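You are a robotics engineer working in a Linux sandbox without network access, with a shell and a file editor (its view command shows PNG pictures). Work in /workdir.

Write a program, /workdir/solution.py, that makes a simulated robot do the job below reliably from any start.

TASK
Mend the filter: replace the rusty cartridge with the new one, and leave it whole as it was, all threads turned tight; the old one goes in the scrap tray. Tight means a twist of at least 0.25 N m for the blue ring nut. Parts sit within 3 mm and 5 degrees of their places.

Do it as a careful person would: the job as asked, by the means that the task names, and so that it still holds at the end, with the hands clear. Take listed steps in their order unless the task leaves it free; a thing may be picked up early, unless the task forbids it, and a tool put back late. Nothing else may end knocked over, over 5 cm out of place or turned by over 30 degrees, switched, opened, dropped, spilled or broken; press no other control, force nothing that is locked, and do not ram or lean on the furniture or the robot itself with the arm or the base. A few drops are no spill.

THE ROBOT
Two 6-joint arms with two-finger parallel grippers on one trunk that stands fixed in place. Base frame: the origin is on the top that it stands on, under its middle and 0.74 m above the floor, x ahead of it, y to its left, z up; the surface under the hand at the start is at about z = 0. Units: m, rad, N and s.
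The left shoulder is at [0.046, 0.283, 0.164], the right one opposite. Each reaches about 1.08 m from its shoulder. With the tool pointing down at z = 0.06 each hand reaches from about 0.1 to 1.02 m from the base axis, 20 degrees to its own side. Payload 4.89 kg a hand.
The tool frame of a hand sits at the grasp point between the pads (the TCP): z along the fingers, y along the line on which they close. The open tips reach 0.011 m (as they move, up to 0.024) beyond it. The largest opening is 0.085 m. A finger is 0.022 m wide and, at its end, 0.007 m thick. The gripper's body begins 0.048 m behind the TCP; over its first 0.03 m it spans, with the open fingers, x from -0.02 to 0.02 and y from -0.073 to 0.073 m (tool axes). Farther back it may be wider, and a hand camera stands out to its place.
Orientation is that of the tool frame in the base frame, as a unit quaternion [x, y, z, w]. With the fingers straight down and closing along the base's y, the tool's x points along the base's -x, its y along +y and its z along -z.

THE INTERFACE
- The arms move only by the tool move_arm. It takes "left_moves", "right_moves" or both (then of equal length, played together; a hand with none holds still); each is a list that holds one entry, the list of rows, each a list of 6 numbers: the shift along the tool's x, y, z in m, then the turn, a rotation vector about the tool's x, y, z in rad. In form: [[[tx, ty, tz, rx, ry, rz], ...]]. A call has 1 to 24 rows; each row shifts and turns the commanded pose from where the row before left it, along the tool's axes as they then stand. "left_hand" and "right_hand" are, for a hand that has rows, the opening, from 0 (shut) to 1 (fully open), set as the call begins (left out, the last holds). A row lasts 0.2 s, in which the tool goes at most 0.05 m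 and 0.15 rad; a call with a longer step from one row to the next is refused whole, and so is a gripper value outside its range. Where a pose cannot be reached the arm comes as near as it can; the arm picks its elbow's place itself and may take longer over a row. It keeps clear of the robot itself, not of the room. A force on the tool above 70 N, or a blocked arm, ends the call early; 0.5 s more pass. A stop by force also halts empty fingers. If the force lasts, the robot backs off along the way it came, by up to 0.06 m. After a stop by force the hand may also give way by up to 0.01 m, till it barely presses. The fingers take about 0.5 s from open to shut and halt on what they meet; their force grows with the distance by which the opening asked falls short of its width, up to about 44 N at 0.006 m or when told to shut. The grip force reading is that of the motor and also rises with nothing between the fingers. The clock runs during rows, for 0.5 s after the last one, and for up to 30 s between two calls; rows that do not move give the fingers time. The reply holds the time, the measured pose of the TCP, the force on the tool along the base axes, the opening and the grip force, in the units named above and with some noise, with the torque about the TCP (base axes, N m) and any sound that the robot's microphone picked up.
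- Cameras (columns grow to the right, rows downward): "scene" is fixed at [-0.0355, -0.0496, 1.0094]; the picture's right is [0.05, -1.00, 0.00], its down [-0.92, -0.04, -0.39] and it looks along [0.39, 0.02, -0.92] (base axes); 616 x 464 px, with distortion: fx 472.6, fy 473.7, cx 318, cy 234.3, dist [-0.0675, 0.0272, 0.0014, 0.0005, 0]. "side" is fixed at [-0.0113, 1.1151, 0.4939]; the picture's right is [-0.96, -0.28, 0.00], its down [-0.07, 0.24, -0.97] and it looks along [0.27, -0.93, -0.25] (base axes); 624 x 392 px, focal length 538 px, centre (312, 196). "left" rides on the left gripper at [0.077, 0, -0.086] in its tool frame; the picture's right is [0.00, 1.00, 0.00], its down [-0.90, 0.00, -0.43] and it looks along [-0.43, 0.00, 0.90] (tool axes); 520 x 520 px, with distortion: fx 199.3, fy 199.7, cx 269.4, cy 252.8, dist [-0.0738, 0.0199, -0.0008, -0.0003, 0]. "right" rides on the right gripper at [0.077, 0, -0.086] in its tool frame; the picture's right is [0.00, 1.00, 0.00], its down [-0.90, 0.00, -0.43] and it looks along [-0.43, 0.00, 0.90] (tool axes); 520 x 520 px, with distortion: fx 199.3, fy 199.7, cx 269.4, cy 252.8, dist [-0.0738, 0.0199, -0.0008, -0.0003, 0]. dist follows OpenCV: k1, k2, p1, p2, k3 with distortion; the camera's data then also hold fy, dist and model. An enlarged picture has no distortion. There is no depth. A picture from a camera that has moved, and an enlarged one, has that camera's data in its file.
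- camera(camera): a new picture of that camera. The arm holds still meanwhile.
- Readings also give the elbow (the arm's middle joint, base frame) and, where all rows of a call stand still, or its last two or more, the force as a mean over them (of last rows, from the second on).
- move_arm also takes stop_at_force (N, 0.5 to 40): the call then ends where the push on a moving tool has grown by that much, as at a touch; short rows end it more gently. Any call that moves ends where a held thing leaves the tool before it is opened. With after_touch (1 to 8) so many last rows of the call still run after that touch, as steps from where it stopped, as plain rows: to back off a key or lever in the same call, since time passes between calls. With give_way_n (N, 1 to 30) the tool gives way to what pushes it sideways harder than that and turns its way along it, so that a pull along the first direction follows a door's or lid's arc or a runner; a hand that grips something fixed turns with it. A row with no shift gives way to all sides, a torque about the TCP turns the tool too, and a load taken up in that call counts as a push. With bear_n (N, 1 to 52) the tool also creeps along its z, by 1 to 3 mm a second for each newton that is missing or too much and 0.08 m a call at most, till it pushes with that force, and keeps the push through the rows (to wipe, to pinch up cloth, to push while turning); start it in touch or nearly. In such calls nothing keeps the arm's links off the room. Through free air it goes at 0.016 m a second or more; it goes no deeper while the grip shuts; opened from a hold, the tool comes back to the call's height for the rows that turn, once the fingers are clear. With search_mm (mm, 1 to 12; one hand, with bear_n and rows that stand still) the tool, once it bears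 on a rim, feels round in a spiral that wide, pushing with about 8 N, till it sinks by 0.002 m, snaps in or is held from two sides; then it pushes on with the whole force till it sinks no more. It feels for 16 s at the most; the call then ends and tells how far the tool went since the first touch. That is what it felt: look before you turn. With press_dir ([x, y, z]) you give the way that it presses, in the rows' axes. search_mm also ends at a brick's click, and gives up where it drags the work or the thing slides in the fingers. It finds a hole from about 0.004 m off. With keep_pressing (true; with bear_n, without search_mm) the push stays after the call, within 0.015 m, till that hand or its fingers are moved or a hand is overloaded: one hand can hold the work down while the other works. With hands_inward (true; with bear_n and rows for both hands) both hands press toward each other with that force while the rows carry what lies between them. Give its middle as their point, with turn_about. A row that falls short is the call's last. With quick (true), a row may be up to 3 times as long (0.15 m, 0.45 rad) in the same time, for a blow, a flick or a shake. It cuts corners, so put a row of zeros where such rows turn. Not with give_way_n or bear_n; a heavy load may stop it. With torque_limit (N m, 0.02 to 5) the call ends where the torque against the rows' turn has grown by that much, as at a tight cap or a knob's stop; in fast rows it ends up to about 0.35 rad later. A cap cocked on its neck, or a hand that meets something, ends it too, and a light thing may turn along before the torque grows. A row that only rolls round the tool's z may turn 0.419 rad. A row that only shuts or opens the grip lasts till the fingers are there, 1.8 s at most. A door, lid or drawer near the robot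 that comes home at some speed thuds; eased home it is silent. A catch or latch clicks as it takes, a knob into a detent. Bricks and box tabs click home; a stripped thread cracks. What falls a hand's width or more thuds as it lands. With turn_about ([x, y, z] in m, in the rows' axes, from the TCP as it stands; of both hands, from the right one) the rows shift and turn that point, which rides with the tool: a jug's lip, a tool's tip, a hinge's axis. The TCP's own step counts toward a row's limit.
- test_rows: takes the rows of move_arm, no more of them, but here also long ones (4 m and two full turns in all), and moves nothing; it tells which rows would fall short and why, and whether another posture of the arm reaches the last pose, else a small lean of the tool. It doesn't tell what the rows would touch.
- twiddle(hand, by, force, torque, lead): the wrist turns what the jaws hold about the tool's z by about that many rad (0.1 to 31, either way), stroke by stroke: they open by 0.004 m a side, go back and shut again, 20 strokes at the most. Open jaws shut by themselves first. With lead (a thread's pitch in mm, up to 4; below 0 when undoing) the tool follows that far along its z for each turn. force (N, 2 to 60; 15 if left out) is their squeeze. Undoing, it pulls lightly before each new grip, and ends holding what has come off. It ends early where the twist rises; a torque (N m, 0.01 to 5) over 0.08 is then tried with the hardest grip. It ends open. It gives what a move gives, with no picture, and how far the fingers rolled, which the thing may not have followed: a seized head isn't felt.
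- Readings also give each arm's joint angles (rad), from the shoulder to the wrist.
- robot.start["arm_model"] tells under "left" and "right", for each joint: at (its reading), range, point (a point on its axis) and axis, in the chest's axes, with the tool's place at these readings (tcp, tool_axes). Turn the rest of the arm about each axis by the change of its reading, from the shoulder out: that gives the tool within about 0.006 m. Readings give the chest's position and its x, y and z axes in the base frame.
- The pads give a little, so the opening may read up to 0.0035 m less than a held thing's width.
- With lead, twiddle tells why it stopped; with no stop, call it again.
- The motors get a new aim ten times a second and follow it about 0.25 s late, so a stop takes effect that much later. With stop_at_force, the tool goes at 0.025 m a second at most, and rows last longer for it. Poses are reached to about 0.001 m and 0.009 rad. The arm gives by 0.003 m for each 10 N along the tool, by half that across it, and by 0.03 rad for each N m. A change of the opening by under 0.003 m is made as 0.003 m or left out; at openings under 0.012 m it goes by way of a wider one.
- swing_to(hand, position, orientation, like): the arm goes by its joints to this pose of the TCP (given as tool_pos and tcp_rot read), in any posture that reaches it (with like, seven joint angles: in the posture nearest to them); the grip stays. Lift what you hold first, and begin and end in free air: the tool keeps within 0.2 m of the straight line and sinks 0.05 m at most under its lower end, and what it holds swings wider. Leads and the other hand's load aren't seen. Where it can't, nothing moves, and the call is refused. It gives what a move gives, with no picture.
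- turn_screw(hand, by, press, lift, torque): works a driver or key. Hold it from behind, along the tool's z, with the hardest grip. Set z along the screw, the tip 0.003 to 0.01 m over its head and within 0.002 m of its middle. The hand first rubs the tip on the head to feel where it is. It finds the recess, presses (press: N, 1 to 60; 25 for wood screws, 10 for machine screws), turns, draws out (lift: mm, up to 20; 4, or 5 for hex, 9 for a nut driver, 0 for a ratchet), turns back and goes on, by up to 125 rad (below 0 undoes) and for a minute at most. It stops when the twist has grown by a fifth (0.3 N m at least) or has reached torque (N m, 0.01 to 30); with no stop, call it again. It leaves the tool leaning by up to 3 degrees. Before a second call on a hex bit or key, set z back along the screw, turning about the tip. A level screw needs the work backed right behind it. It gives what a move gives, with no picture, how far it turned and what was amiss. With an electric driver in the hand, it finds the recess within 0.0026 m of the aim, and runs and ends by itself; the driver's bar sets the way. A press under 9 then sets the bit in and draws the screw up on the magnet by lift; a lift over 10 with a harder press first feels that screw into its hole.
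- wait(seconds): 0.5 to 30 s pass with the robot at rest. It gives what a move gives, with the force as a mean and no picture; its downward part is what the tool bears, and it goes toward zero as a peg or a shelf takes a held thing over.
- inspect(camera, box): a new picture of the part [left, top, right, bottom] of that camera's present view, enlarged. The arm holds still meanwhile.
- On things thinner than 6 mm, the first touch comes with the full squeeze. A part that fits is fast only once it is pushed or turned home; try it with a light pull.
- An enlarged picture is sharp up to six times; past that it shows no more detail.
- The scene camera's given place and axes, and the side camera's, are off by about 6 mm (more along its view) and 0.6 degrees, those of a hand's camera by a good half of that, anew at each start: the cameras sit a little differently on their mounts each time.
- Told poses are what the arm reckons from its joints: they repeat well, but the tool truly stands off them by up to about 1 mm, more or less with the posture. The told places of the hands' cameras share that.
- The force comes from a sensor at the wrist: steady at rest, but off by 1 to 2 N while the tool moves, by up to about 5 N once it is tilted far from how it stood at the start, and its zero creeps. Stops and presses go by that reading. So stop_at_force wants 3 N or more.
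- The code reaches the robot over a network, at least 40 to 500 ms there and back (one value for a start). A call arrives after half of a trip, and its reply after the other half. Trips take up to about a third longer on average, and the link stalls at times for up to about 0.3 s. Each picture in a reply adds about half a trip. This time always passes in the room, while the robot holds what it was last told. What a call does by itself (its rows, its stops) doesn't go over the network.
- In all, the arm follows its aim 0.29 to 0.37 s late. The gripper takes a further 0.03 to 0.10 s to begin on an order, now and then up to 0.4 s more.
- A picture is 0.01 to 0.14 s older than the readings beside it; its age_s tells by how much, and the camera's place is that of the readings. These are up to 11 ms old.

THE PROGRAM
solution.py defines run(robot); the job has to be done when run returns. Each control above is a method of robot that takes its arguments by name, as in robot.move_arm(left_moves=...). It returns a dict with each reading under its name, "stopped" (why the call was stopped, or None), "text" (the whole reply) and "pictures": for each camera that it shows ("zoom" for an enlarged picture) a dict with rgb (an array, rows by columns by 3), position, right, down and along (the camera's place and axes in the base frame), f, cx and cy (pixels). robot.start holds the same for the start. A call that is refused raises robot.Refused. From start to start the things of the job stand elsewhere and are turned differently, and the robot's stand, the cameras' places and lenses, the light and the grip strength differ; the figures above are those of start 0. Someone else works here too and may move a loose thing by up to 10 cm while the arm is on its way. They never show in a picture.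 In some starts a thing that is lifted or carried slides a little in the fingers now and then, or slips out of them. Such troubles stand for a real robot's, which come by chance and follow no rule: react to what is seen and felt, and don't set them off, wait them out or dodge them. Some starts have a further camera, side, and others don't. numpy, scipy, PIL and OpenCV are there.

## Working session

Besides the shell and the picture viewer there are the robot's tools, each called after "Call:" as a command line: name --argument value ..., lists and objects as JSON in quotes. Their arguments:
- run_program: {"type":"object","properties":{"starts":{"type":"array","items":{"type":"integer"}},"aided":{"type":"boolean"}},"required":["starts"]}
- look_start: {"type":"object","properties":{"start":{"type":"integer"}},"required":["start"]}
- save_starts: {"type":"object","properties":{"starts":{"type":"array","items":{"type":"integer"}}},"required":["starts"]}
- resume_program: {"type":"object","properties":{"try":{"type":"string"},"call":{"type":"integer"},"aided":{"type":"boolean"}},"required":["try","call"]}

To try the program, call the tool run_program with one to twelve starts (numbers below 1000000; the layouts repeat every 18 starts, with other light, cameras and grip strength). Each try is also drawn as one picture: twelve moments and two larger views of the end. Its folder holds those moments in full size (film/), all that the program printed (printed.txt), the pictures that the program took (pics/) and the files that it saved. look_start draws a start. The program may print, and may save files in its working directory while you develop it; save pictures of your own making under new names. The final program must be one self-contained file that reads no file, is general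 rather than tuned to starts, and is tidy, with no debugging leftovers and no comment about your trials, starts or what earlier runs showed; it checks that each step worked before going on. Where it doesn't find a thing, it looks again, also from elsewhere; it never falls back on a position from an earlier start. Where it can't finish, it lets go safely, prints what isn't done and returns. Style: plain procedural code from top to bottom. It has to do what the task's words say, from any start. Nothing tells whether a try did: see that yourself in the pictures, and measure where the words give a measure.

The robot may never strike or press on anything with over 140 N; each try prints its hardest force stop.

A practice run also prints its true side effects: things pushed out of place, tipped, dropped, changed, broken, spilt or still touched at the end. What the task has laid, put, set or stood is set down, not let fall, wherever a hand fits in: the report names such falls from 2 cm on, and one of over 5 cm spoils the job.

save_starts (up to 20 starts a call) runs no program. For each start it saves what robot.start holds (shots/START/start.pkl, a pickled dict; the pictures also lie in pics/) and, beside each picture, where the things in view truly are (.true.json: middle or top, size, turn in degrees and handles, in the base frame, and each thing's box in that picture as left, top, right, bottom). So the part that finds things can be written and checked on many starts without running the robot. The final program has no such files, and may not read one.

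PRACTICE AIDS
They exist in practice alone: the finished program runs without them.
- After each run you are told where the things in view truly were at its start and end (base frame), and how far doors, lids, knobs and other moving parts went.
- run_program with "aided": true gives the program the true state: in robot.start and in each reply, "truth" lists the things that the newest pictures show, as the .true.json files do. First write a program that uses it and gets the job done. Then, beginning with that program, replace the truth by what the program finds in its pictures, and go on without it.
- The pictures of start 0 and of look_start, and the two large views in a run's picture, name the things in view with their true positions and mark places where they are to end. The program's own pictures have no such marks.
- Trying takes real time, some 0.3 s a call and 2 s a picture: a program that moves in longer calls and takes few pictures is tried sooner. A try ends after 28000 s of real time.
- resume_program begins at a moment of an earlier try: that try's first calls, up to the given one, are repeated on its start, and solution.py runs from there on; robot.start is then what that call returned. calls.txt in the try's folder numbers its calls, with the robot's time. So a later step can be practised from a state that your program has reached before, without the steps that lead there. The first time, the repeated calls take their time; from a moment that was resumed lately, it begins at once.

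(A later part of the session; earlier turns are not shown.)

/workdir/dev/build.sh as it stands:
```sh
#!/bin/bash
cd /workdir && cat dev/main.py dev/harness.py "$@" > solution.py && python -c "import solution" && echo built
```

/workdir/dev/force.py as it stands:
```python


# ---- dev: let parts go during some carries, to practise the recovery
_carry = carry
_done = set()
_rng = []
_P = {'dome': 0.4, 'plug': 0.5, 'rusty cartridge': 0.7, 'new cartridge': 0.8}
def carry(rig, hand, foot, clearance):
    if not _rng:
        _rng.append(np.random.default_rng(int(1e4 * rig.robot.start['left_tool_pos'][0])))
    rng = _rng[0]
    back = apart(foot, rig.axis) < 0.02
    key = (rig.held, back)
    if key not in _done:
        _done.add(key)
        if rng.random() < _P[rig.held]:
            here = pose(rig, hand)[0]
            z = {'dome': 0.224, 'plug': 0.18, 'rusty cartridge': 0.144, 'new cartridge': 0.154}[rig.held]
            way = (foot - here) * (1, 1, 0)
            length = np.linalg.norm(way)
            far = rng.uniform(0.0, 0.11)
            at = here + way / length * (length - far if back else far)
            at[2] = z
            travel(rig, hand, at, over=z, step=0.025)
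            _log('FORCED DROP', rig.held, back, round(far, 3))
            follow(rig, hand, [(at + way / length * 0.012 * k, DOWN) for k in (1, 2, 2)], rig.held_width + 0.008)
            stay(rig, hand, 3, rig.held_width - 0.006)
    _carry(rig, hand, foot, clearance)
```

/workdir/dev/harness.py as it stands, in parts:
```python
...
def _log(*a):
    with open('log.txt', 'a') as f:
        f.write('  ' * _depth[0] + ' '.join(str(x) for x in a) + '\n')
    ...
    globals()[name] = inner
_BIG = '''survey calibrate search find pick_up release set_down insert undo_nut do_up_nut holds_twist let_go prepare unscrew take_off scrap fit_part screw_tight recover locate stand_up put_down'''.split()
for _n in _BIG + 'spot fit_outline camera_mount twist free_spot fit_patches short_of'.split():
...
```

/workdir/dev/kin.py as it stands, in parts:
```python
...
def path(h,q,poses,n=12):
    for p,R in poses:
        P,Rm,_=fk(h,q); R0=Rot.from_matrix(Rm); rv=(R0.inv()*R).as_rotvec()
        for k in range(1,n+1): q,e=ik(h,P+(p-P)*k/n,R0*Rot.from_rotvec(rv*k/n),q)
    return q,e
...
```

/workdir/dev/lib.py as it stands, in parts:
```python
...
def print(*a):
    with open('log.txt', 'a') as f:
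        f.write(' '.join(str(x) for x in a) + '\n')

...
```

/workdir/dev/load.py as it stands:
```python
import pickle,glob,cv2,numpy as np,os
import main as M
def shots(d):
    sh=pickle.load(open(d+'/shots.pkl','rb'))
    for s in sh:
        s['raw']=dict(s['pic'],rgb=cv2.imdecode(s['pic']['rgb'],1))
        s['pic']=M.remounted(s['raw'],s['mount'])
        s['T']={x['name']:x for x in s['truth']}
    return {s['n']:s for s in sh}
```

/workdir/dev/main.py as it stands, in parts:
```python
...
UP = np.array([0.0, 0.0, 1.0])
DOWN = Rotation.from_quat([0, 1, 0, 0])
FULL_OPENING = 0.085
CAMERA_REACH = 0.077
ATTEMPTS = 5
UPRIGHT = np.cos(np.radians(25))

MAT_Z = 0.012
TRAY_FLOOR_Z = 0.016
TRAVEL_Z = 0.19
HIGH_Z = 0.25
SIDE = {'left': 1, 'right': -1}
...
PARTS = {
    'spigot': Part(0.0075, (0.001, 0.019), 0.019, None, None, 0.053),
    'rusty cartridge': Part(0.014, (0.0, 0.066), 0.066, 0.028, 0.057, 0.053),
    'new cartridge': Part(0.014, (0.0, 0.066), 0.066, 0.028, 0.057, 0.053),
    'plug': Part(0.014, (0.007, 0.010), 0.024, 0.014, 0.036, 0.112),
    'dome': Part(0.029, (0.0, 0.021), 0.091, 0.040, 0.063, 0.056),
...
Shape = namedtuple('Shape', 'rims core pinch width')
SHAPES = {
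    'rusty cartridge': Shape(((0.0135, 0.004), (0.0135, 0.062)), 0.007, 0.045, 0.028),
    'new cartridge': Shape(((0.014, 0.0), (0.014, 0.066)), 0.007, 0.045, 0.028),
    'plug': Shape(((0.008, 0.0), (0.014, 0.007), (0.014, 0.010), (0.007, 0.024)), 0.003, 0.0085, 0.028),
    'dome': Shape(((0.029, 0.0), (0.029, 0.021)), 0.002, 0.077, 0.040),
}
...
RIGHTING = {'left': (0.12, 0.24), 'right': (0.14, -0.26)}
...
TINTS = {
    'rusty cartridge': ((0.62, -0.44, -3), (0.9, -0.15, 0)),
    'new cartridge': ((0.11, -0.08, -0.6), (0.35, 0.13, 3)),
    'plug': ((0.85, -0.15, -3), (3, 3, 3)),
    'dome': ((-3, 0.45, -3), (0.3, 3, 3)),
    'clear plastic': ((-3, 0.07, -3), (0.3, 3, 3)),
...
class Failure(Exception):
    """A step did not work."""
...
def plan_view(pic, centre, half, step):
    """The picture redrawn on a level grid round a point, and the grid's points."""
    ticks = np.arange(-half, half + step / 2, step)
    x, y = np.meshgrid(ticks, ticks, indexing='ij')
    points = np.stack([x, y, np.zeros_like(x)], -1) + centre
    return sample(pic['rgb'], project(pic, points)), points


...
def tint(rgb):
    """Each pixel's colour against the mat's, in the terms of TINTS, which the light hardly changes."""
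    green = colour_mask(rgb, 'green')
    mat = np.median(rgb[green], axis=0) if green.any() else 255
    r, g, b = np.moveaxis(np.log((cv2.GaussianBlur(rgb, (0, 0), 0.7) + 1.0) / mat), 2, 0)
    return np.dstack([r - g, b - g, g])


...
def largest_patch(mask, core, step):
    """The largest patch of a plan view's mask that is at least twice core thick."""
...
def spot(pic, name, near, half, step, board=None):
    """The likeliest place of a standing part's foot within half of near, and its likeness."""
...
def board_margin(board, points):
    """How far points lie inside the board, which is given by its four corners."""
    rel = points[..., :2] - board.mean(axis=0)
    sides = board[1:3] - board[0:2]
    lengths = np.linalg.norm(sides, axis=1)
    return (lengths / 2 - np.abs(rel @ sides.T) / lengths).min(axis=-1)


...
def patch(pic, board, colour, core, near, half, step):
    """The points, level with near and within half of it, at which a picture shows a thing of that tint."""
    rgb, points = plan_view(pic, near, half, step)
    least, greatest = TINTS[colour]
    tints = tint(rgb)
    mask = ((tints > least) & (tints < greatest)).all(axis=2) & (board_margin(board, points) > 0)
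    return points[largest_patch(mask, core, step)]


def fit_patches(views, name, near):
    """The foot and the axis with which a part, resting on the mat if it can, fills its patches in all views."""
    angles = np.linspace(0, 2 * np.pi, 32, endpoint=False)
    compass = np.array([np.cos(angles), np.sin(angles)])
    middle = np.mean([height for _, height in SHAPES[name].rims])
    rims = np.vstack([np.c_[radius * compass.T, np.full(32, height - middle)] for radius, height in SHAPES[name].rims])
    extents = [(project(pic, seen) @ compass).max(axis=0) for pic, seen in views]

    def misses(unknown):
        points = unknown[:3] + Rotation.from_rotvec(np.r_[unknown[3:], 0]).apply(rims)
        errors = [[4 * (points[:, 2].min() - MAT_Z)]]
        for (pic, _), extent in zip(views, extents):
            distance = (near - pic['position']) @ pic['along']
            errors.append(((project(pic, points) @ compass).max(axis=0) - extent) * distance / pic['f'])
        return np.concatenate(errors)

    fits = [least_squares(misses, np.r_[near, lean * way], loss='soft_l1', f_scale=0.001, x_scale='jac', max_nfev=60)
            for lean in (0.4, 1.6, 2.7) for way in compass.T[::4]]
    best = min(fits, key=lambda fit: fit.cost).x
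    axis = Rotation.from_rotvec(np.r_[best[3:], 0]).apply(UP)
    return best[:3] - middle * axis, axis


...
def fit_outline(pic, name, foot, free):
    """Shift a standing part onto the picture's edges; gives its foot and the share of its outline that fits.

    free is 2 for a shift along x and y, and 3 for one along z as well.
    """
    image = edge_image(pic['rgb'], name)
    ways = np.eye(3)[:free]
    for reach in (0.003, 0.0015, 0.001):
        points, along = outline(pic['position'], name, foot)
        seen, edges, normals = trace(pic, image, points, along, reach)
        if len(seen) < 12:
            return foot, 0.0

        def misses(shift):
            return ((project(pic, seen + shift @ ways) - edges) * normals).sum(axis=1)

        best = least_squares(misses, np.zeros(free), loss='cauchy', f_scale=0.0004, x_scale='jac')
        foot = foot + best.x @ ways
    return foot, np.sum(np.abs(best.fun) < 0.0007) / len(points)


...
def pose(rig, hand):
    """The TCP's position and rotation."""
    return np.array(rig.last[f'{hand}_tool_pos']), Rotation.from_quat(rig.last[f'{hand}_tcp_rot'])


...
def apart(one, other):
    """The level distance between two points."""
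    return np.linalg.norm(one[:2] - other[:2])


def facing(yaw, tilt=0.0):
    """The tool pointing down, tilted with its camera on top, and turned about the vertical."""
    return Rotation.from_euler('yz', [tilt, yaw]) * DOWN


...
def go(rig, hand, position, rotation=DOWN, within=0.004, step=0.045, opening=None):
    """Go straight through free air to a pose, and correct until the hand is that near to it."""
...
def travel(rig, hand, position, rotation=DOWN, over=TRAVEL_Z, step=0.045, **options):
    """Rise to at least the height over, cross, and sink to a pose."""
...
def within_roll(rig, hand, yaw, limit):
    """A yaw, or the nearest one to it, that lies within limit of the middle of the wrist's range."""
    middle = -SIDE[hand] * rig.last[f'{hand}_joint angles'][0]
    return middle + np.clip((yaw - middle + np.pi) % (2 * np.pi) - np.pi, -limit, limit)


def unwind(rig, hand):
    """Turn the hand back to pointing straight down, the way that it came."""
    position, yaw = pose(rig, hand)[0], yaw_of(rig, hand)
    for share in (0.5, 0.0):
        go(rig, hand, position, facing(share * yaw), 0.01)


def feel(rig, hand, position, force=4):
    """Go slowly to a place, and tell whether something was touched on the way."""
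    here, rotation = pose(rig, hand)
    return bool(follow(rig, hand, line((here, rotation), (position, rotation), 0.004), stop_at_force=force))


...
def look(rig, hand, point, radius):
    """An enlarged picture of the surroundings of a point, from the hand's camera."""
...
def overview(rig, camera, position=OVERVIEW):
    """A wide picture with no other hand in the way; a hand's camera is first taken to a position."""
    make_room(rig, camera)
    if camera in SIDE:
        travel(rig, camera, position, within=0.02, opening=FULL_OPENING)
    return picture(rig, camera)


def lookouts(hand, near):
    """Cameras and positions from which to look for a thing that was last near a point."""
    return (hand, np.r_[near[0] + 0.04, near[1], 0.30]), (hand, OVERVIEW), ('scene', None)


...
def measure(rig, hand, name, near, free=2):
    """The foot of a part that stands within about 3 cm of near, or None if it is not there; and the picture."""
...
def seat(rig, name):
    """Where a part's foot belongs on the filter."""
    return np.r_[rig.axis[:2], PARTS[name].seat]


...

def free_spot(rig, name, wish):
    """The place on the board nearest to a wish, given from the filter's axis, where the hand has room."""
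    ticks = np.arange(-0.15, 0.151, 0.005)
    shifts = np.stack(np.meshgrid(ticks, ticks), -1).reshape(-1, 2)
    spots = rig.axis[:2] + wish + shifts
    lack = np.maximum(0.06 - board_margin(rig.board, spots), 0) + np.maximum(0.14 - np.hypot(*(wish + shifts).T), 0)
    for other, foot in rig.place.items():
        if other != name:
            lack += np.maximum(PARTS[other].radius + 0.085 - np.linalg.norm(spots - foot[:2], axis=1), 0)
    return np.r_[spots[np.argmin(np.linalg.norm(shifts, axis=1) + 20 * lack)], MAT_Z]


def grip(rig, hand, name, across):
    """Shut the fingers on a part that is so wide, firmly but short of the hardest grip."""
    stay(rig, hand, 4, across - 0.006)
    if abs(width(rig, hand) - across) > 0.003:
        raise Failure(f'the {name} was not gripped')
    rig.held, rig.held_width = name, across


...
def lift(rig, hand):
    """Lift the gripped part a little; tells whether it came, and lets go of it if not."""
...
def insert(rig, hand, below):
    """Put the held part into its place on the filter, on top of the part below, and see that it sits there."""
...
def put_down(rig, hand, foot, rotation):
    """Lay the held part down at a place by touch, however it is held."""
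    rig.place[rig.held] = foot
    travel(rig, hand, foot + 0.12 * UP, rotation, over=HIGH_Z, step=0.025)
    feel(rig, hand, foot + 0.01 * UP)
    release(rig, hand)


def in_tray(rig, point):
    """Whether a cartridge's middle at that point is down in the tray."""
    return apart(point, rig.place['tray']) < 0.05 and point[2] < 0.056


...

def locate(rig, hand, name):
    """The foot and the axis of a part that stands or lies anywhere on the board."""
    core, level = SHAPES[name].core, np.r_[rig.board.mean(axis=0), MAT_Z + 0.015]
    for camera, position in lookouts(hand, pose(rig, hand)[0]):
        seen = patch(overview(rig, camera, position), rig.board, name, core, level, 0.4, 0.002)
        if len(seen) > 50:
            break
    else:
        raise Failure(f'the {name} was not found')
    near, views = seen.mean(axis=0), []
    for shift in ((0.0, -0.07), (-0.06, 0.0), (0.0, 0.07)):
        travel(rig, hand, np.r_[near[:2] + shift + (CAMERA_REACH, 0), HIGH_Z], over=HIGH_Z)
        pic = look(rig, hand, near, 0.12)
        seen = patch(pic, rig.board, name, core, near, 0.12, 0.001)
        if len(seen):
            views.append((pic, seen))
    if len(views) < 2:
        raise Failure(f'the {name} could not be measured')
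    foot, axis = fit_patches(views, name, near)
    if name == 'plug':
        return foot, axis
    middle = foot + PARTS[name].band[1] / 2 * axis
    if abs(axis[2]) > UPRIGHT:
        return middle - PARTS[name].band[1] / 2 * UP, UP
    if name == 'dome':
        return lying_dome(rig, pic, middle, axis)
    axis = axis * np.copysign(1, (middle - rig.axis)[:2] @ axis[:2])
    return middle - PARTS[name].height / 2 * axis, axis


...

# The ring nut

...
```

```bash
cd /workdir && python - <<'EOF'
s=open('dev/main.py').read()
def rep(a,b,n=1):
    global s
    assert s.count(a)==n,(a,s.count(a))
    s=s.replace(a,b)
rep("""'dome': Shape(((0.029, 0.0), (0.029, 0.021)), 0.002, 0.077, 0.040),""","""'dome': Shape(((0.029, 0.0), (0.029, 0.021)), 0.002, 0.070, 0.040),""")
rep("""((0.62, -0.44, -3), (0.9, -0.15, 0))""","""((0.62, -0.44, -3), (0.9, -0.15, -0.45))""")
rep("""CAMERA_REACH = 0.077
""","""CAMERA_REACH = 0.077
PAD_REACH = 0.015
""")
rep('''    """The points, level with near and within half of it, at which a picture shows a thing of that tint."""
    rgb, points = plan_view(pic, near, half, step)
    least, greatest = TINTS[colour]
    tints = tint(rgb)
    mask = ((tints > least) & (tints < greatest)).all(axis=2) & (board_margin(board, points) > 0)
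    return points[largest_patch(mask, core, step)]
''','''    """The points, level with near and within half of it, at which a picture shows a thing of that tint; or None."""
    rgb, points = plan_view(pic, near, half, step)
    least, greatest = TINTS[colour]
    tints = tint(rgb)
    mask = ((tints > least) & (tints < greatest)).all(axis=2) & (board_margin(board, points) > 0.005)
    seen = points[largest_patch(mask, core, step)]
    return seen if len(seen) * step ** 2 > 20 * core ** 2 else None
''')
a=s.index('def free_spot('); b=s.index('def grip(')
s=s[:a]+'''def room(rig, name, points):
    """How far points are from the filter and from all things but the one named."""
    things = [(foot, PARTS[other].radius) for other, foot in rig.place.items() if other != name]
    return np.min([np.linalg.norm(points[..., :2] - foot[:2], axis=-1) - radius
                   for foot, radius in things + [(rig.axis, FILTER_RADIUS)]], axis=0)


def free_spot(rig, name, wish):
    """The place on the board nearest to a wish, given from the filter's axis, where the hand has room."""
    ticks = np.arange(-0.15, 0.151, 0.005)
    shifts = np.stack(np.meshgrid(ticks, ticks), -1).reshape(-1, 2)
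    spots = rig.axis[:2] + wish + shifts
    lack = np.maximum(0.06 - board_margin(rig.board, spots), 0) + np.maximum(0.085 - room(rig, name, spots), 0)
    return np.r_[spots[np.argmin(np.linalg.norm(shifts, axis=1) + 20 * lack)], MAT_Z]


'''+s[b:]
rep("""MAT_Z = 0.012
""","""FILTER_RADIUS = 0.055
MAT_Z = 0.012
""")
a=s.index('def locate('); b=s.index('# The ring nut')
s=s[:a]+'''def roomiest(rig, name, point, ways):
    """The one of some directions in which there is most room beside a point."""
    return max(ways, key=lambda way: room(rig, name, point + 0.03 * way))


def standing(rig, hand, name, pic):
    """The foot of a cartridge that stands on the filter or where a wide picture suggests; else None."""
    guess, score = spot(pic, name, np.r_[rig.board.mean(axis=0), MAT_Z], 0.4, 0.002, rig.board)
    for near, within in [(seat(rig, name), 0.004)] + ([(guess, 0.02)] if score > 0.45 else []):
        travel(rig, hand, np.r_[near[:2], TRAVEL_Z])
        foot, _ = measure(rig, hand, name, near)
        if foot is not None and apart(foot, near) < within:
            return foot
    return None


def locate(rig, hand, name):
    """The foot and the axis of a part that stands or lies anywhere on the board."""
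    core, level = SHAPES[name].core, np.r_[rig.board.mean(axis=0), MAT_Z + 0.015]
    for camera, position in lookouts(hand, pose(rig, hand)[0]):
        pic = overview(rig, camera, position)
        foot = standing(rig, hand, name, pic) if name.endswith('cartridge') else None
        if foot is not None:
            return foot, UP
        seen = patch(pic, rig.board, name, core, level, 0.4, 0.002)
        if seen is not None:
            return look_round(rig, hand, name, seen.mean(axis=0))
    raise Failure(f'the {name} was not found')


def look_round(rig, hand, name, near):
    """The foot and the axis of a part that is near a point, from three views."""
    views = []
    for shift in ((0.0, -0.07), (-0.06, 0.0), (0.0, 0.07)):
        travel(rig, hand, np.r_[near[:2] + shift + (CAMERA_REACH, 0), HIGH_Z], over=HIGH_Z)
        pic = look(rig, hand, near, 0.12)
        seen = patch(pic, rig.board, name, SHAPES[name].core, near, 0.12, 0.001)
        if seen is not None:
            views.append((pic, seen))
    if len(views) < 2:
        raise Failure(f'the {name} could not be measured')
    foot, axis = fit_patches(views, name, near)
    middle = foot + PARTS[name].band[1] / 2 * axis
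    if axis[2] > UPRIGHT or (-axis[2] > UPRIGHT and name != 'plug'):
        return middle - PARTS[name].band[1] / 2 * UP, UP
    if name == 'dome':
        return lying_dome(rig, pic, middle, axis)
    if name != 'plug':
        axis = roomiest(rig, name, middle, (axis, -axis))
    return middle - PARTS[name].band[1] / 2 * axis, axis


def lying_dome(rig, pic, middle, axis):
    """The foot and the axis of the dome that lies in the nut, which has that middle and axis.

    The dome's top rests on the mat. It is the end that stands out farther, or that the nut leans toward.
    """
    level = np.r_[axis[:2], 0] / np.linalg.norm(axis[:2])
    seen = patch(pic, rig.board, 'clear plastic', 0.008, middle, 0.11, 0.001)
    if seen is None or np.ptp(seen @ level) < 0.07:
        raise Failure('the dome is not in the ring nut')
    reach = (seen - middle) @ level
    if reach.max() + reach.min() < 0.06 * axis[2]:
        level, reach = -level, -reach
    top = np.r_[middle[:2], MAT_Z + 0.021] + reach.max() * level
    axis = np.cos(0.15) * level - np.sin(0.15) * UP
    return top - PARTS['dome'].height * axis, axis


def take(rig, hand, name, point, across, heading, tilt=0.0):
    """Grip a fallen part at a point, with the camera toward a heading, and raise it; tells whether there was room."""
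    yaw = within_roll(rig, hand, np.arctan2(-heading[1], -heading[0]), 2.75)
    rotation = facing(yaw, tilt)
    position = point - rotation.apply([0, 0, PAD_REACH])
    position[2] = max(position[2], MAT_Z + 0.027)
    above = np.r_[position[:2], HIGH_Z]
    travel(rig, hand, above, facing(yaw / 2), over=HIGH_Z, opening=across + 0.018)
    go(rig, hand, above, rotation)
    go(rig, hand, np.r_[position[:2], max(position[2] + 0.06, 0.17)], rotation, within=0.001)
    if feel(rig, hand, position):
        go(rig, hand, pose(rig, hand)[0] + 0.002 * UP, rotation)
    reached = pose(rig, hand)[0][2] < position[2] + 0.006
    if reached:
        grip(rig, hand, name, across)
        if not lift(rig, hand):
            raise Failure(f'the {name} is stuck')
    go(rig, hand, above, rotation, step=0.025)
    unwind(rig, hand)
    return reached


def stand_up(rig, hand, name, foot, axis):
    """Take a part as it lies, turn it toward upright by up to a right angle, and put it where there is room.

    A cartridge that is hemmed in is only moved, by its ends. The rusty one goes into the tray as it is.
    """
    part, shape = PARTS[name], SHAPES[name]
    middle = foot + part.height / 2 * axis
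    away = roomiest(rig, name, middle, COMPASS)
    turn = 0.0 if name == 'rusty cartridge' else np.arccos(max(axis[2], 0))
    tilt = min(np.radians(70) - turn, 0.0)
    if axis[2] > UPRIGHT:
        taken = take(rig, hand, name, foot + (part.grip - PAD_REACH) * UP, part.width, away)
    else:
        heading = axis if -axis[2] < UPRIGHT else away
        taken = take(rig, hand, name, foot + shape.pinch * axis, shape.width, heading, tilt)
    if not taken and name.endswith('cartridge') and axis[2] < UPRIGHT:
        turn, tilt, beside = 0.0, 0.0, np.cross(axis, UP)
        taken = take(rig, hand, name, middle, part.height, roomiest(rig, name, middle, (beside, -beside)))
    if not taken:
        raise Failure(f'there is no room to grip the {name}')
    if name == 'rusty cartridge':
        put_down(rig, hand, rig.place['tray'], DOWN)
    else:
        put_down(rig, hand, free_spot(rig, name, RIGHTING[hand]), facing(1.4 * SIDE[hand], tilt + turn))


def recover(rig, hand, name):
    """Find a part again, and see to it that it stands where it can be picked up, or is in the tray."""
    for _ in range(ATTEMPTS):
        foot, axis = locate(rig, hand, name)
        middle = foot + PARTS[name].height / 2 * axis
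        upright = axis[2] > UPRIGHT
        if name == 'rusty cartridge' and in_tray(rig, middle):
            rig.place[name] = np.r_[middle[:2], TRAY_FLOOR_Z]
            return
        if upright and apart(foot, rig.axis) < 0.006 and foot[2] < PARTS[name].seat + 0.005:
            rig.place[name] = seat(rig, name)
            return
        if upright and room(rig, name, foot) > 0.07 and foot[2] < MAT_Z + 0.008:
            rig.place[name] = np.r_[foot[:2], MAT_Z]
            return
        stand_up(rig, hand, name, foot, axis)
    raise Failure(f'the {name} could not be stood up')


'''+s[b:]
rep("""DOWN = Rotation.from_quat([0, 1, 0, 0])
""","""COMPASS = Rotation.from_euler('z', np.arange(32)[:, None] * np.pi / 16).apply([1, 0, 0])
DOWN = Rotation.from_quat([0, 1, 0, 0])
""")
rep('''    angles = np.linspace(0, 2 * np.pi, 32, endpoint=False)
    compass = np.array([np.cos(angles), np.sin(angles)])
    middle = np.mean([height for _, height in SHAPES[name].rims])
    rims = np.vstack([np.c_[radius * compass.T, np.full(32, height - middle)] for radius, height in SHAPES[name].rims])
''','''    compass = COMPASS[:, :2].T
    middle = np.mean([height for _, height in SHAPES[name].rims])
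    rims = np.vstack([radius * COMPASS + (height - middle) * UP for radius, height in SHAPES[name].rims])
''')
open('dev/main.py','w').write(s)
EOF
sed -i 's/if len(seen)/if seen is not None/' /dev/null; cd dev && python -c "import main" && cat exp.py | head -50
```

```text
import sys; sys.path.insert(0,'/workdir/dev')
import load,glob,cv2,numpy as np,draw
from main_v1 import *
np.set_printoptions(precision=1,suppress=True,linewidth=200)
COLOURS.update({'deep blue':(212,255,0.5),'rust':(5,27,0.45)})
RIMS={'rusty cartridge':((0.014,-0.033),(0.014,0.033)),'new cartridge':((0.014,-0.033),(0.014,0.033)),
 'plug':((0.008,-0.012),(0.014,-0.005),(0.014,-0.002),(0.007,0.012)),'dome':((0.029,-0.0105),(0.029,0.0105))}
def largest_patch(mask):
    count, labels, stats, _ = cv2.connectedComponentsWithStats(mask)
    return (labels == 1 + np.argmax(stats[1:, cv2.CC_STAT_AREA]) if count>1 else labels>0).astype(np.uint8)
def body_mask(rgb,name):
    _, saturation, value = cv2.split(cv2.cvtColor(rgb, cv2.COLOR_RGB2HSV))
    mat=np.median(value[colour_mask(rgb,'green')])
    if name=='new cartridge': return (saturation<0.13*255)&(value>mat)
    if name=='rusty cartridge': return colour_mask(rgb,'rust')&(value<mat)
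    return colour_mask(rgb,'red' if name=='plug' else 'deep blue')
def patch(board,pic,name,near,half,step):
    rgb,points=plan_view(pic,near,half,step)
    mask=(body_mask(rgb,name)&(board_margin(board,points)>0)).astype(np.uint8)
    mask=cv2.morphologyEx(mask,cv2.MORPH_CLOSE,ring_kernel(0,0.002,step))
    core=largest_patch(cv2.morphologyEx(mask,cv2.MORPH_OPEN,ring_kernel(0,0.008 if 'cartridge' in name else 0.002,step)))
    return points[cv2.dilate(core,ring_kernel(0,0.004,step))&mask>0]
def fit_pose(views,name,near):
    angles=np.linspace(0,2*np.pi,32,endpoint=False)
    compass=np.array([np.cos(angles),np.sin(angles)])
    rims=np.vstack([np.c_[radius*compass.T,np.full(len(angles),h)] for radius,h in RIMS[name]])
    extents=[(project(pic,seen)@compass).max(axis=0) for pic,seen in views]
    def misses(u):
        points=u[:3]+Rotation.from_rotvec(np.r_[u[3:],0]).apply(rims)
        return np.concatenate([((project(pic,points)@compass).max(axis=0)-e)*((near-pic['position'])@pic['along'])/pic['f'] for (pic,_),e in zip(views,extents)])
    fits=[least_squares(misses,np.r_[near,lean*way],loss='soft_l1',f_scale=0.001,x_scale=[.01,.01,.01,.3,.3]) for lean in (0.4,1.6,2.7) for way in compass.T[::4]]
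    best=min(fits,key=lambda f:f.cost)
    return best.x[:3],Rotation.from_rotvec(np.r_[best.x[3:],0]).apply(UP),np.median(np.abs(best.fun))
TN={'dome':'blue ring nut','plug':'red end plug','rusty cartridge':'rusty cartridge','new cartridge':'new cartridge'}
if __name__=='__main__':
  ims=[]
  for d in sorted(glob.glob('/workdir/runs/020_*')):
    sh=load.shots(d); ns=sorted(sh)
    cams=[n for n in ns if n>105 and sh[n]['kind']=='camera' and sh[n]['camera']!='scene']
    for name,n in zip(TN,cams):
        s=sh[n]; t=s['T'].get(TN[name])
        if not t: continue
        c=np.array(t['centre'])
        seen=patch(s['board'],s['pic'],name,np.r_[s['board'].mean(0),0.027],0.4,0.002)
        if not len(seen): print(d[-2:],name,'not seen'); continue
        near=seen.mean(0)
        nxt=[sh[m] for m in ns if n<m<n+13 and sh[m]['kind']=='inspect' and not sh[m]['held']]
        if len(nxt)<3: print(d[-2:],name[:5],'coarse',(near-c)*1e3,len(seen)); continue
        views=[(v['pic'],patch(s['board'],v['pic'],name,near,0.12,0.001)) for v in nxt[:3]]
        if min(len(v[1]) for v in views)==0: print(d[-2:],name,'empty view'); continuesed: couldn't edit /dev/null: not a regular file
```

```bash
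cd /workdir/dev && cat > t_wide.py <<'EOF'
import sys; sys.path.insert(0,'/workdir/dev')
import load,glob,numpy as np,main as M
TN={'dome':'blue ring nut','plug':'red end plug','rusty cartridge':'rusty cartridge','new cartridge':'new cartridge'}
for pat in sys.argv[1:]:
  for d in sorted(glob.glob('/workdir/runs/'+pat+'*')):
    sh=load.shots(d); done=set()
    for n,s in sh.items():
        if s['kind']!='camera' or s['board'] is None or s['held']: continue
        for name,tn in TN.items():
            t=s['T'].get(tn)
            if t is None: continue
            c=np.array(t['centre'])
            if np.linalg.norm(c[:2]-s['axis'][:2])<0.01 and name!='rusty cartridge': continue
            key=(name,s['camera'],tuple(np.round(c,2)))
            if key in done: continue
            done.add(key)
            if name in('dome','plug') and t['tilt']<5: 
                quiet=True
            else: quiet=False
            seen=M.patch(s['pic'],s['board'],name,M.SHAPES[name].core,np.r_[s['board'].mean(0),.027],0.4,0.002)
            e=None if seen is None else 1e3*M.apart(seen.mean(0),c)
            txt=f"{d[-9:]} #{n} {s['camera'][0]} {name[:5]:5} tilt {t['tilt']:3} z {c[2]:.3f} patch "+('none' if e is None else f'{e:4.0f} mm area {4*len(seen)}')
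            if 'cart' in name:
                g,sc=M.spot(s['pic'],name,np.r_[s['board'].mean(0),.012],0.4,0.002,s['board'])
                txt+=f'  spot {sc:.2f} {1e3*M.apart(g,c):.0f} mm'
                quiet=t['tilt']<5 and (c[2]>0.08 or sc>0.45 and M.apart(g,c)<0.02) and (e is None or e<40)
            if not(quiet and (e is None and 'cart' in name or e is not None and e<40)): print(txt)
EOF
python t_wide.py 020 021
```

```text
0_start30 #124 r plug  tilt 104 z 0.016 patch none
0_start30 #149 r rusty tilt  90 z 0.026 patch    3 mm area 1260  spot 0.09 20 mm
0_start30 #175 l plug  tilt 104 z 0.016 patch none
0_start30 #175 l rusty tilt  90 z 0.026 patch    8 mm area 1236  spot 0.12 4 mm
0_start30 #175 l new c tilt  90 z 0.026 patch    0 mm area 2208  spot 0.39 135 mm
0_start30 #189 s plug  tilt 104 z 0.016 patch none
0_start30 #189 s rusty tilt  90 z 0.026 patch   12 mm area 1116  spot 0.11 11 mm
0_start30 #189 s new c tilt  90 z 0.026 patch   10 mm area 2024  spot 0.31 132 mm
0_start31 #112 r dome  tilt  92 z 0.041 patch   12 mm area 1444
0_start31 #161 r rusty tilt  90 z 0.026 patch    1 mm area 1220  spot 0.02 361 mm
0_start31 #191 l dome  tilt  92 z 0.041 patch   23 mm area 1440
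0_start31 #191 l rusty tilt  90 z 0.026 patch    1 mm area 1312  spot 0.11 175 mm
0_start31 #191 l new c tilt 102 z 0.032 patch    3 mm area 2232  spot 0.41 92 mm
0_start31 #205 s dome  tilt  92 z 0.041 patch   18 mm area 1300
0_start31 #205 s rusty tilt  90 z 0.026 patch   18 mm area 992  spot 0.08 420 mm
0_start31 #205 s new c tilt 102 z 0.032 patch   19 mm area 2308  spot 0.25 106 mm
0_start32 #111 r dome  tilt 119 z 0.043 patch   20 mm area 1232
0_start32 #160 r rusty tilt  90 z 0.026 patch    2 mm area 1268  spot 0.02 288 mm
0_start32 #186 l dome  tilt 119 z 0.043 patch   24 mm area 1256
0_start32 #186 l rusty tilt  90 z 0.026 patch    2 mm area 1404  spot 0.02 174 mm
0_start32 #186 l new c tilt  90 z 0.026 patch    1 mm area 2112  spot 0.41 121 mm
0_start32 #200 s dome  tilt 119 z 0.043 patch   18 mm area 1120
0_start32 #200 s rusty tilt  90 z 0.026 patch    7 mm area 1184  spot 0.04 432 mm
0_start32 #200 s new c tilt  90 z 0.026 patch    6 mm area 2064  spot 0.43 65 mm
0_start33 #150 r rusty tilt  90 z 0.026 patch    2 mm area 1292  spot 0.05 163 mm
0_start33 #180 l rusty tilt  90 z 0.026 patch    1 mm area 1500  spot 0.11 159 mm
0_start33 #180 l new c tilt  90 z 0.026 patch    1 mm area 2108  spot 0.41 109 mm
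0_start33 #194 s rusty tilt  90 z 0.026 patch    1 mm area 1152  spot 0.05 252 mm
0_start33 #194 s new c tilt  90 z 0.026 patch    5 mm area 2248  spot 0.44 62 mm
0_start34 #113 r dome  tilt 120 z 0.042 patch   22 mm area 1124
0_start34 #162 r rusty tilt  90 z 0.026 patch    2 mm area 1296  spot 0.04 139 mm
0_start34 #191 l dome  tilt 120 z 0.042 patch   37 mm area 572
0_start34 #191 l rusty tilt  90 z 0.026 patch    9 mm area 1304  spot 0.16 56 mm
0_start34 #191 l new c tilt  90 z 0.026 patch    3 mm area 2124  spot 0.36 114 mm
0_start34 #205 s dome  tilt 120 z 0.042 patch   37 mm area 1008
0_start34 #205 s rusty tilt  90 z 0.026 patch   18 mm area 1188  spot 0.04 270 mm
0_start34 #205 s new c tilt  90 z 0.026 patch  239 mm area 2240  spot 0.42 68 mm
0_start35 #150 r rusty tilt  90 z 0.026 patch    2 mm area 1248  spot 0.09 40 mm
0_start35 #176 l rusty tilt  90 z 0.026 patch    4 mm area 1344  spot 0.06 57 mm
0_start35 #176 l new c tilt  90 z -0.726 patch none  spot 0.41 714 mm
0_start35 #191 s rusty tilt  90 z 0.026 patch    6 mm area 1168  spot 0.03 33 mm
0_start35 #191 s new c tilt  90 z -0.726 patch none  spot 0.39 725 mm
1_start37 #164 r rusty tilt  90 z 0.026 patch    1 mm area 1156  spot 0.03 151 mm
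1_start38 #215 r rusty tilt  90 z -0.726 patch none  spot 0.04 497 mm
1_start39 #260 r rusty tilt  90 z 0.026 patch    1 mm area 1272  spot 0.04 48 mm
1_start40 #128 r dome  tilt  92 z 0.041 patch    7 mm area 1468
1_start40 #149 r dome  tilt 118 z 0.043 patch    8 mm area 1388
1_start40 #237 r rusty tilt  90 z 0.026 patch    3 mm area 1244  spot 0.08 143 mm
```

```bash
cd /workdir && sed -i 's/> 20 \* core \*\* 2/> 16 * core ** 2/' dev/main.py && python - <<'EOF'
s=open('dev/force.py').read()
s=s.replace("_P = {'dome': 0.4, 'plug': 0.5, 'rusty cartridge': 0.7, 'new cartridge': 0.8}","_P = {'dome': 0.2, 'plug': 0.25, 'rusty cartridge': 0.5, 'new cartridge': 0.7}")
s=s.replace("    _carry(rig, hand, foot, clearance)","""        elif rng.random() < 0.2:
            _log('FORCED SLIDE', rig.held, back)
            rig.grasp = rig.grasp - 0.007 * UP
    _carry(rig, hand, foot, clearance)""")
open('dev/force.py','w').write(s)
s=open('dev/harness.py').read()
s=s.replace("recover locate stand_up put_down'''","recover locate standing take stand_up put_down'''")
open('dev/harness.py','w').write(s)
EOF
cat > dev/rec.sh <<'EOF'
#!/bin/bash
# rec.sh RUN : the recovery parts of a log, in short
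for d in /workdir/runs/$1*; do echo "== $d: $(tail -1 $d/printed.txt | cut -c1-100)"; grep -E 'FORCED|= locate|= take |!! (stand_up|locate|put_down|insert|set_down|pick_up|find|search)|> put_down' $d/log.txt | sed 's/^ *//; s/ cartridge//; s/Failure//; s/0\.0000 0\.0000 1\.0000/up/; s/\(\.[0-9][0-9][0-9]\)[0-9]/\1/g' | cut -c1-${2:-170}; done
EOF
dev/build.sh dev/force.py
```

```text
built
```

Call:
run_program --starts '[42,43,44,45,46,47,48,49,50,51]' --aided true

```text
start 42: the program ran to its end; ended at 1119 s after 549 calls; force stops 0; side effects: none; picture: runs/024_start42/film.png
truly, at the start (base frame, m): new cartridge middle [0.269, 0.159, 0.045], turned -136.0 degrees; red end plug middle [0.3, 0.005, 0.124], turned -90.0 degrees; clear filter dome middle [0.3, 0.005, 0.1], turned -90.0 degrees; blue ring nut middle [0.3, 0.005, 0.058], turned -90.0 degrees; rusty cartridge middle [0.3, 0.005, 0.086], turned -90.0 degrees; scrap tray top [0.305, -0.22, 0.016], turned -90.0 degrees; water filter leaflet middle [0.622, 0.005, 0.133], turned -90.0 degrees; scrap tray middle [0.305, -0.22, 0.027], turned -90.0 degrees; water filter work board middle [0.35, 0.005, 0.011], turned -90.0 degrees; brass filter head middle [0.3, 0.005, 0.042], turned -90.0 degrees
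truly, at the end (base frame, m): new cartridge middle [0.3, 0.005, 0.086], turned 45.0 degrees; red end plug middle [0.301, 0.005, 0.124], turned 176.0 degrees; clear filter dome middle [0.301, 0.005, 0.099], turned -91.0 degrees; blue ring nut middle [0.3, 0.005, 0.058], turned 46.0 degrees; rusty cartridge middle [0.314, -0.221, 0.03], turned -90.0 degrees; scrap tray top [0.305, -0.22, 0.016], turned -90.0 degrees; scrap tray middle [0.305, -0.22, 0.027], turned -90.0 degrees
Trouble: the plug slipped out of the fingers
Trouble: there is no room to grip the plug
Trouble: the rusty cartridge slipped out of the fingers
Trouble: the new cartridge slipped out of the fingers
Trouble: the new cartridge was not gripped

start 43: the program ran to its end; ended at 667 s after 377 calls; force stops 0; side effects: none; picture: runs/024_start43/film.png
truly, at the start (base frame, m): new cartridge middle [0.179, 0.19, 0.045], turned 122.0 degrees; red end plug middle [0.25, 0.055, 0.124], turned -90.0 degrees; clear filter dome middle [0.25, 0.055, 0.1], turned -90.0 degrees; blue ring nut middle [0.25, 0.055, 0.058], turned -90.0 degrees; rusty cartridge middle [0.25, 0.055, 0.086], turned -90.0 degrees; scrap tray top [0.255, -0.17, 0.016], turned -90.0 degrees; water filter leaflet middle [0.572, 0.055, 0.133], turned -90.0 degrees; boot dryer key middle [0.586, 0.79, 0.19], slid to -0.0 (shut 0.0, open 0.004)
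truly, at the end (base frame, m): new cartridge middle [0.37, 0.297, 0.111], turned 121.0 degrees; red end plug middle [0.39, 0.09, 0.024], turned -90.0 degrees; clear filter dome middle [0.381, -0.065, 0.058], turned -89.0 degrees; blue ring nut middle [0.38, -0.065, 0.023], turned -27.0 degrees; rusty cartridge middle [0.37, 0.297, 0.045], turned 172.0 degrees; scrap tray top [0.255, -0.17, 0.016], turned -90.0 degrees; scrap tray middle [0.255, -0.17, 0.027], turned -90.0 degrees
truly, parts that move: boot dryer key slides from 0 (shut) to 4 (open) mm: -0 at the start, -0 to -0 on the way, -0 at the end
Trouble: the new cartridge slipped out of the fingers
Trouble: the new cartridge slipped out of the fingers
Trouble: the new cartridge was not gripped
Trouble: the new cartridge was not gripped
Trouble: the new cartridge was not gripped
Not done: fit the new cartridge; fit the plug; fit the dome; screw the ring nut tight

start 44: the program ran to its end; ended at 874 s after 438 calls; force stops 0; side effects: none; picture: runs/024_start44/film.png
truly, at the start (base frame, m): new cartridge middle [0.253, 0.215, 0.045], turned -162.0 degrees; red end plug middle [0.3, 0.005, 0.124], turned -90.0 degrees; clear filter dome middle [0.3, 0.005, 0.1], turned -90.0 degrees; blue ring nut middle [0.3, 0.005, 0.058], turned -90.0 degrees; rusty cartridge middle [0.3, 0.005, 0.086], turned -90.0 degrees; scrap tray top [0.305, -0.22, 0.016], turned -90.0 degrees; water filter leaflet middle [0.628, 0.023, 0.133], turned -90.0 degrees; scrap tray middle [0.305, -0.22, 0.027], turned -90.0 degrees
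truly, at the end (base frame, m): new cartridge middle [0.3, 0.005, 0.086], turned -16.0 degrees; red end plug middle [0.3, 0.005, 0.124], turned -26.0 degrees; clear filter dome middle [0.3, 0.005, 0.099], turned -92.0 degrees; blue ring nut middle [0.3, 0.005, 0.058], turned 45.0 degrees; rusty cartridge middle [0.316, -0.221, 0.049], turned -89.0 degrees; scrap tray top [0.305, -0.22, 0.016], turned -90.0 degrees; scrap tray middle [0.305, -0.22, 0.027], turned -90.0 degrees
Trouble: the new cartridge slipped out of the fingers
Trouble: the plug slipped out of the fingers

start 45: the program ran to its end; ended at 1031 s after 523 calls; force stops 0; side effects: none; picture: runs/024_start45/film.png
truly, at the start (base frame, m): new cartridge middle [0.218, 0.222, 0.045], turned 131.0 degrees; red end plug middle [0.3, 0.005, 0.124], turned -90.0 degrees; clear filter dome middle [0.3, 0.005, 0.1], turned -90.0 degrees; blue ring nut middle [0.3, 0.005, 0.058], turned -90.0 degrees; rusty cartridge middle [0.3, 0.005, 0.086], turned -90.0 degrees; scrap tray top [0.305, -0.22, 0.016], turned -90.0 degrees; water filter leaflet middle [0.631, 0.007, 0.133], turned -89.0 degrees; scrap tray middle [0.305, -0.22, 0.027], turned -90.0 degrees
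truly, at the end (base frame, m): new cartridge middle [0.3, 0.005, 0.086], turned -75.0 degrees; red end plug middle [0.3, 0.004, 0.124], turned -9.0 degrees; clear filter dome middle [0.3, 0.004, 0.1], turned 40.0 degrees; blue ring nut middle [0.3, 0.005, 0.058], turned -173.0 degrees; rusty cartridge middle [0.319, -0.221, 0.03], turned -90.0 degrees; scrap tray top [0.305, -0.221, 0.016], turned -90.0 degrees; scrap tray middle [0.305, -0.221, 0.027], turned -90.0 degrees
truly, parts that move: boot dryer key slides from 0 (shut) to 4 (open) mm: -0 at the start, -0 to -0 on the way, -0 at the end
Trouble: the dome slipped out of the fingers
Trouble: the plug slipped out of the fingers
Trouble: the rusty cartridge slipped out of the fingers
Trouble: the new cartridge slipped out of the fingers

start 46: the program ran to its end; ended at 1138 s after 633 calls; force stops 0; side effects: none; picture: runs/024_start46/film.png
truly, at the start (base frame, m): new cartridge middle [0.263, 0.248, 0.045], turned -66.0 degrees; red end plug middle [0.3, 0.055, 0.124], turned -90.0 degrees; clear filter dome middle [0.3, 0.055, 0.1], turned -90.0 degrees; blue ring nut middle [0.3, 0.055, 0.058], turned -90.0 degrees; rusty cartridge middle [0.3, 0.055, 0.086], turned -90.0 degrees; scrap tray top [0.305, -0.17, 0.016], turned -90.0 degrees; water filter leaflet middle [0.622, 0.055, 0.133], turned -90.0 degrees; water filter work board middle [0.35, 0.055, 0.011], turned -90.0 degrees; brass filter head middle [0.3, 0.055, 0.042], turned -90.0 degrees; scrap tray middle [0.305, -0.17, 0.027], turned -90.0 degrees
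truly, at the end (base frame, m): new cartridge middle [0.461, -0.266, 0.026], turned -166.0 degrees; red end plug middle [0.45, -0.216, 0.025], turned 134.0 degrees; clear filter dome middle [0.43, -0.065, 0.058], turned -89.0 degrees; blue ring nut middle [0.43, -0.065, 0.023], turned -32.0 degrees; rusty cartridge middle [0.428, 0.342, 0.026], turned 171.0 degrees; scrap tray top [0.305, -0.17, 0.016], turned -90.0 degrees; scrap tray middle [0.305, -0.17, 0.027], turned -90.0 degrees
Trouble: the plug slipped out of the fingers
Trouble: the new cartridge slipped out of the fingers
Trouble: the plug slipped out of the fingers
Trouble: there is no room to grip the plug
Trouble: there is no room to grip the plug
Trouble: there is no room to grip the plug
Trouble: there is no room to grip the plug
Not done: fit the plug; fit the dome; screw the ring nut tight

start 47: the program ran to its end; ended at 409 s after 203 calls; force stops 0; side effects: none; picture: runs/024_start47/film.png
truly, at the start (base frame, m): new cartridge middle [0.245, 0.198, 0.045], turned 157.0 degrees; red end plug middle [0.3, 0.005, 0.124], turned -90.0 degrees; clear filter dome middle [0.3, 0.005, 0.1], turned -90.0 degrees; blue ring nut middle [0.3, 0.005, 0.058], turned -90.0 degrees; rusty cartridge middle [0.3, 0.005, 0.086], turned -90.0 degrees; scrap tray top [0.305, -0.22, 0.016], turned -90.0 degrees; water filter leaflet middle [0.622, 0.005, 0.133], turned -90.0 degrees; water filter work board middle [0.35, 0.005, 0.011], turned -90.0 degrees; scrap tray middle [0.305, -0.22, 0.027], turned -90.0 degrees; brass filter head middle [0.3, 0.005, 0.042], turned -90.0 degrees
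truly, at the end (base frame, m): new cartridge middle [0.245, 0.198, 0.045], turned 157.0 degrees; red end plug middle [0.306, 0.003, 0.125], turned -93.0 degrees; clear filter dome middle [0.331, -0.01, 0.152], turned -103.0 degrees; blue ring nut middle [0.309, 0.002, 0.119], turned -61.0 degrees; rusty cartridge middle [0.302, 0.005, 0.087], turned -91.0 degrees; scrap tray top [0.305, -0.22, 0.016], turned -90.0 degrees; scrap tray middle [0.305, -0.22, 0.027], turned -90.0 degrees
Trouble: the dome slipped out of the fingers
Trouble: there is no room to grip the dome
Trouble: there is no room to grip the dome
Trouble: there is no room to grip the dome
Trouble: there is no room to grip the dome
Not done: take off the dome; take off the plug; put the rusty cartridge in the tray; fit the new cartridge; fit the plug; fit the dome; screw the ring nut tight

start 48: the program ran to its end; ended at 798 s after 396 calls; force stops 0; side effects: none; picture: runs/024_start48/film.png
truly, at the start (base frame, m): new cartridge middle [0.263, 0.178, 0.045], turned -99.0 degrees; red end plug middle [0.3, 0.005, 0.124], turned -90.0 degrees; clear filter dome middle [0.3, 0.005, 0.1], turned -90.0 degrees; blue ring nut middle [0.3, 0.005, 0.058], turned -90.0 degrees; rusty cartridge middle [0.3, 0.005, 0.086], turned -90.0 degrees; scrap tray top [0.305, -0.22, 0.016], turned -90.0 degrees; water filter leaflet middle [0.628, -0.012, 0.133], turned -89.0 degrees; scrap tray middle [0.305, -0.22, 0.027], turned -90.0 degrees
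truly, at the end (base frame, m): new cartridge middle [0.3, 0.004, 0.086], turned -106.0 degrees; red end plug middle [0.3, 0.004, 0.124], turned -103.0 degrees; clear filter dome middle [0.3, 0.004, 0.1], turned -86.0 degrees; blue ring nut middle [0.3, 0.004, 0.058], turned 47.0 degrees; rusty cartridge middle [0.321, -0.224, 0.03], turned 90.0 degrees; scrap tray top [0.305, -0.221, 0.016], turned -90.0 degrees; scrap tray middle [0.305, -0.221, 0.027], turned -90.0 degrees
truly, parts that move: boot dryer key slides from 0 (shut) to 4 (open) mm: -0 at the start, -0 to -0 on the way, -0 at the end
Trouble: the rusty cartridge slipped out of the fingers
Trouble: the new cartridge does not go into its place

start 49: the program ran to its end; ended at 671 s after 395 calls; force stops 0; side effects: none; picture: runs/024_start49/film.png
truly, at the start (base frame, m): new cartridge middle [0.248, 0.223, 0.045], turned -148.0 degrees; red end plug middle [0.25, -0.045, 0.124], turned -90.0 degrees; clear filter dome middle [0.25, -0.045, 0.1], turned -90.0 degrees; blue ring nut middle [0.25, -0.045, 0.058], turned -90.0 degrees; rusty cartridge middle [0.25, -0.045, 0.086], turned -90.0 degrees; scrap tray top [0.255, -0.27, 0.016], turned -90.0 degrees; water filter leaflet middle [0.581, -0.01, 0.133], turned -90.0 degrees; brass filter head middle [0.25, -0.045, 0.042], turned -90.0 degrees; water filter work board middle [0.3, -0.045, 0.011], turned -90.0 degrees; scrap tray middle [0.255, -0.27, 0.027], turned -90.0 degrees
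truly, at the end (base frame, m): new cartridge middle [0.25, -0.045, 0.086], turned -147.0 degrees; red end plug middle [0.416, 0.266, 0.023], turned -36.0 degrees; clear filter dome middle [0.381, -0.166, 0.058], turned 55.0 degrees; blue ring nut middle [0.38, -0.166, 0.023], turned 114.0 degrees; rusty cartridge middle [0.257, -0.271, 0.049], turned -134.0 degrees; scrap tray top [0.255, -0.27, 0.016], turned -90.0 degrees; scrap tray middle [0.255, -0.27, 0.027], turned -90.0 degrees
Trouble: the dome slipped out of the fingers
Trouble: the plug slipped out of the fingers
Trouble: the rusty cartridge slipped out of the fingers
Trouble: the plug slipped out of the fingers
Trouble: the right hand cannot reach [0.493 0.334 0.25 ]
Trouble: the right hand cannot reach [0.489 0.328 0.3  ]
Trouble: the right hand cannot reach [0.487 0.324 0.3  ]
Trouble: the right hand cannot reach [0.525 0.321 0.3  ]
Not done: fit the plug; fit the dome; screw the ring nut tight
Trouble: the right hand cannot reach [0.491 0.316 0.35 ]
Trouble: the right hand cannot reach [0.488 0.312 0.35 ]
Trouble: the right hand cannot reach [0.486 0.309 0.35 ]

start 50: the program ran to its end; ended at 638 s after 326 calls; force stops 0; side effects: none; picture: runs/024_start50/film.png
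truly, at the start (base frame, m): new cartridge middle [0.249, 0.212, 0.045], turned 101.0 degrees; red end plug middle [0.3, 0.005, 0.124], turned -90.0 degrees; clear filter dome middle [0.3, 0.005, 0.1], turned -90.0 degrees; blue ring nut middle [0.3, 0.005, 0.058], turned -90.0 degrees; rusty cartridge middle [0.3, 0.005, 0.086], turned -90.0 degrees; scrap tray top [0.305, -0.22, 0.016], turned -90.0 degrees; water filter leaflet middle [0.628, 0.005, 0.133], turned -89.0 degrees; scrap tray middle [0.305, -0.22, 0.027], turned -90.0 degrees; water filter work board middle [0.35, 0.005, 0.011], turned -90.0 degrees; brass filter head middle [0.3, 0.005, 0.042], turned -90.0 degrees
truly, at the end (base frame, m): new cartridge middle [0.3, 0.006, 0.086], turned 102.0 degrees; red end plug middle [0.327, -0.057, 0.026], turned -10.0 degrees; clear filter dome middle [0.43, -0.115, 0.058], turned -89.0 degrees; blue ring nut middle [0.429, -0.115, 0.023], turned -35.0 degrees; rusty cartridge middle [0.306, -0.223, 0.049], turned 113.0 degrees; scrap tray top [0.305, -0.22, 0.016], turned -90.0 degrees; scrap tray middle [0.305, -0.22, 0.027], turned -90.0 degrees
Trouble: the rusty cartridge slipped out of the fingers
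Trouble: the plug slipped out of the fingers
Trouble: there is no room to grip the plug
Trouble: there is no room to grip the plug
Trouble: there is no room to grip the plug
Trouble: there is no room to grip the plug
Not done: fit the plug; fit the dome; screw the ring nut tight

start 51: the program ran to its end; ended at 712 s after 398 calls; force stops 0; side effects: none; picture: runs/024_start51/film.png
truly, at the start (base frame, m): new cartridge middle [0.226, 0.263, 0.045], turned -131.0 degrees; red end plug middle [0.3, 0.005, 0.124], turned -90.0 degrees; clear filter dome middle [0.3, 0.005, 0.1], turned -90.0 degrees; blue ring nut middle [0.3, 0.005, 0.058], turned -90.0 degrees; rusty cartridge middle [0.3, 0.005, 0.086], turned -90.0 degrees; scrap tray top [0.305, -0.22, 0.016], turned -90.0 degrees; water filter leaflet middle [0.622, 0.005, 0.133], turned -90.0 degrees; scrap tray middle [0.305, -0.22, 0.027], turned -90.0 degrees; water filter work board middle [0.35, 0.005, 0.011], turned -90.0 degrees; brass filter head middle [0.3, 0.005, 0.042], turned -90.0 degrees
truly, at the end (base frame, m): new cartridge middle [0.416, 0.232, 0.045], turned -43.0 degrees; red end plug middle [0.435, 0.047, 0.024], turned -89.0 degrees; clear filter dome middle [0.429, -0.115, 0.058], turned -89.0 degrees; blue ring nut middle [0.429, -0.115, 0.023], turned -35.0 degrees; rusty cartridge middle [0.422, 0.261, 0.045], turned 151.0 degrees; scrap tray top [0.305, -0.22, 0.016], turned -90.0 degrees; scrap tray middle [0.305, -0.22, 0.027], turned -90.0 degrees
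Trouble: the new cartridge slipped out of the fingers
Trouble: the fingers met something beside the new cartridge
Trouble: the fingers met something beside the new cartridge
Trouble: the fingers met something beside the new cartridge
Trouble: the fingers met something beside the new cartridge
Not done: fit the new cartridge; fit the plug; fit the dome; screw the ring nut tight
```

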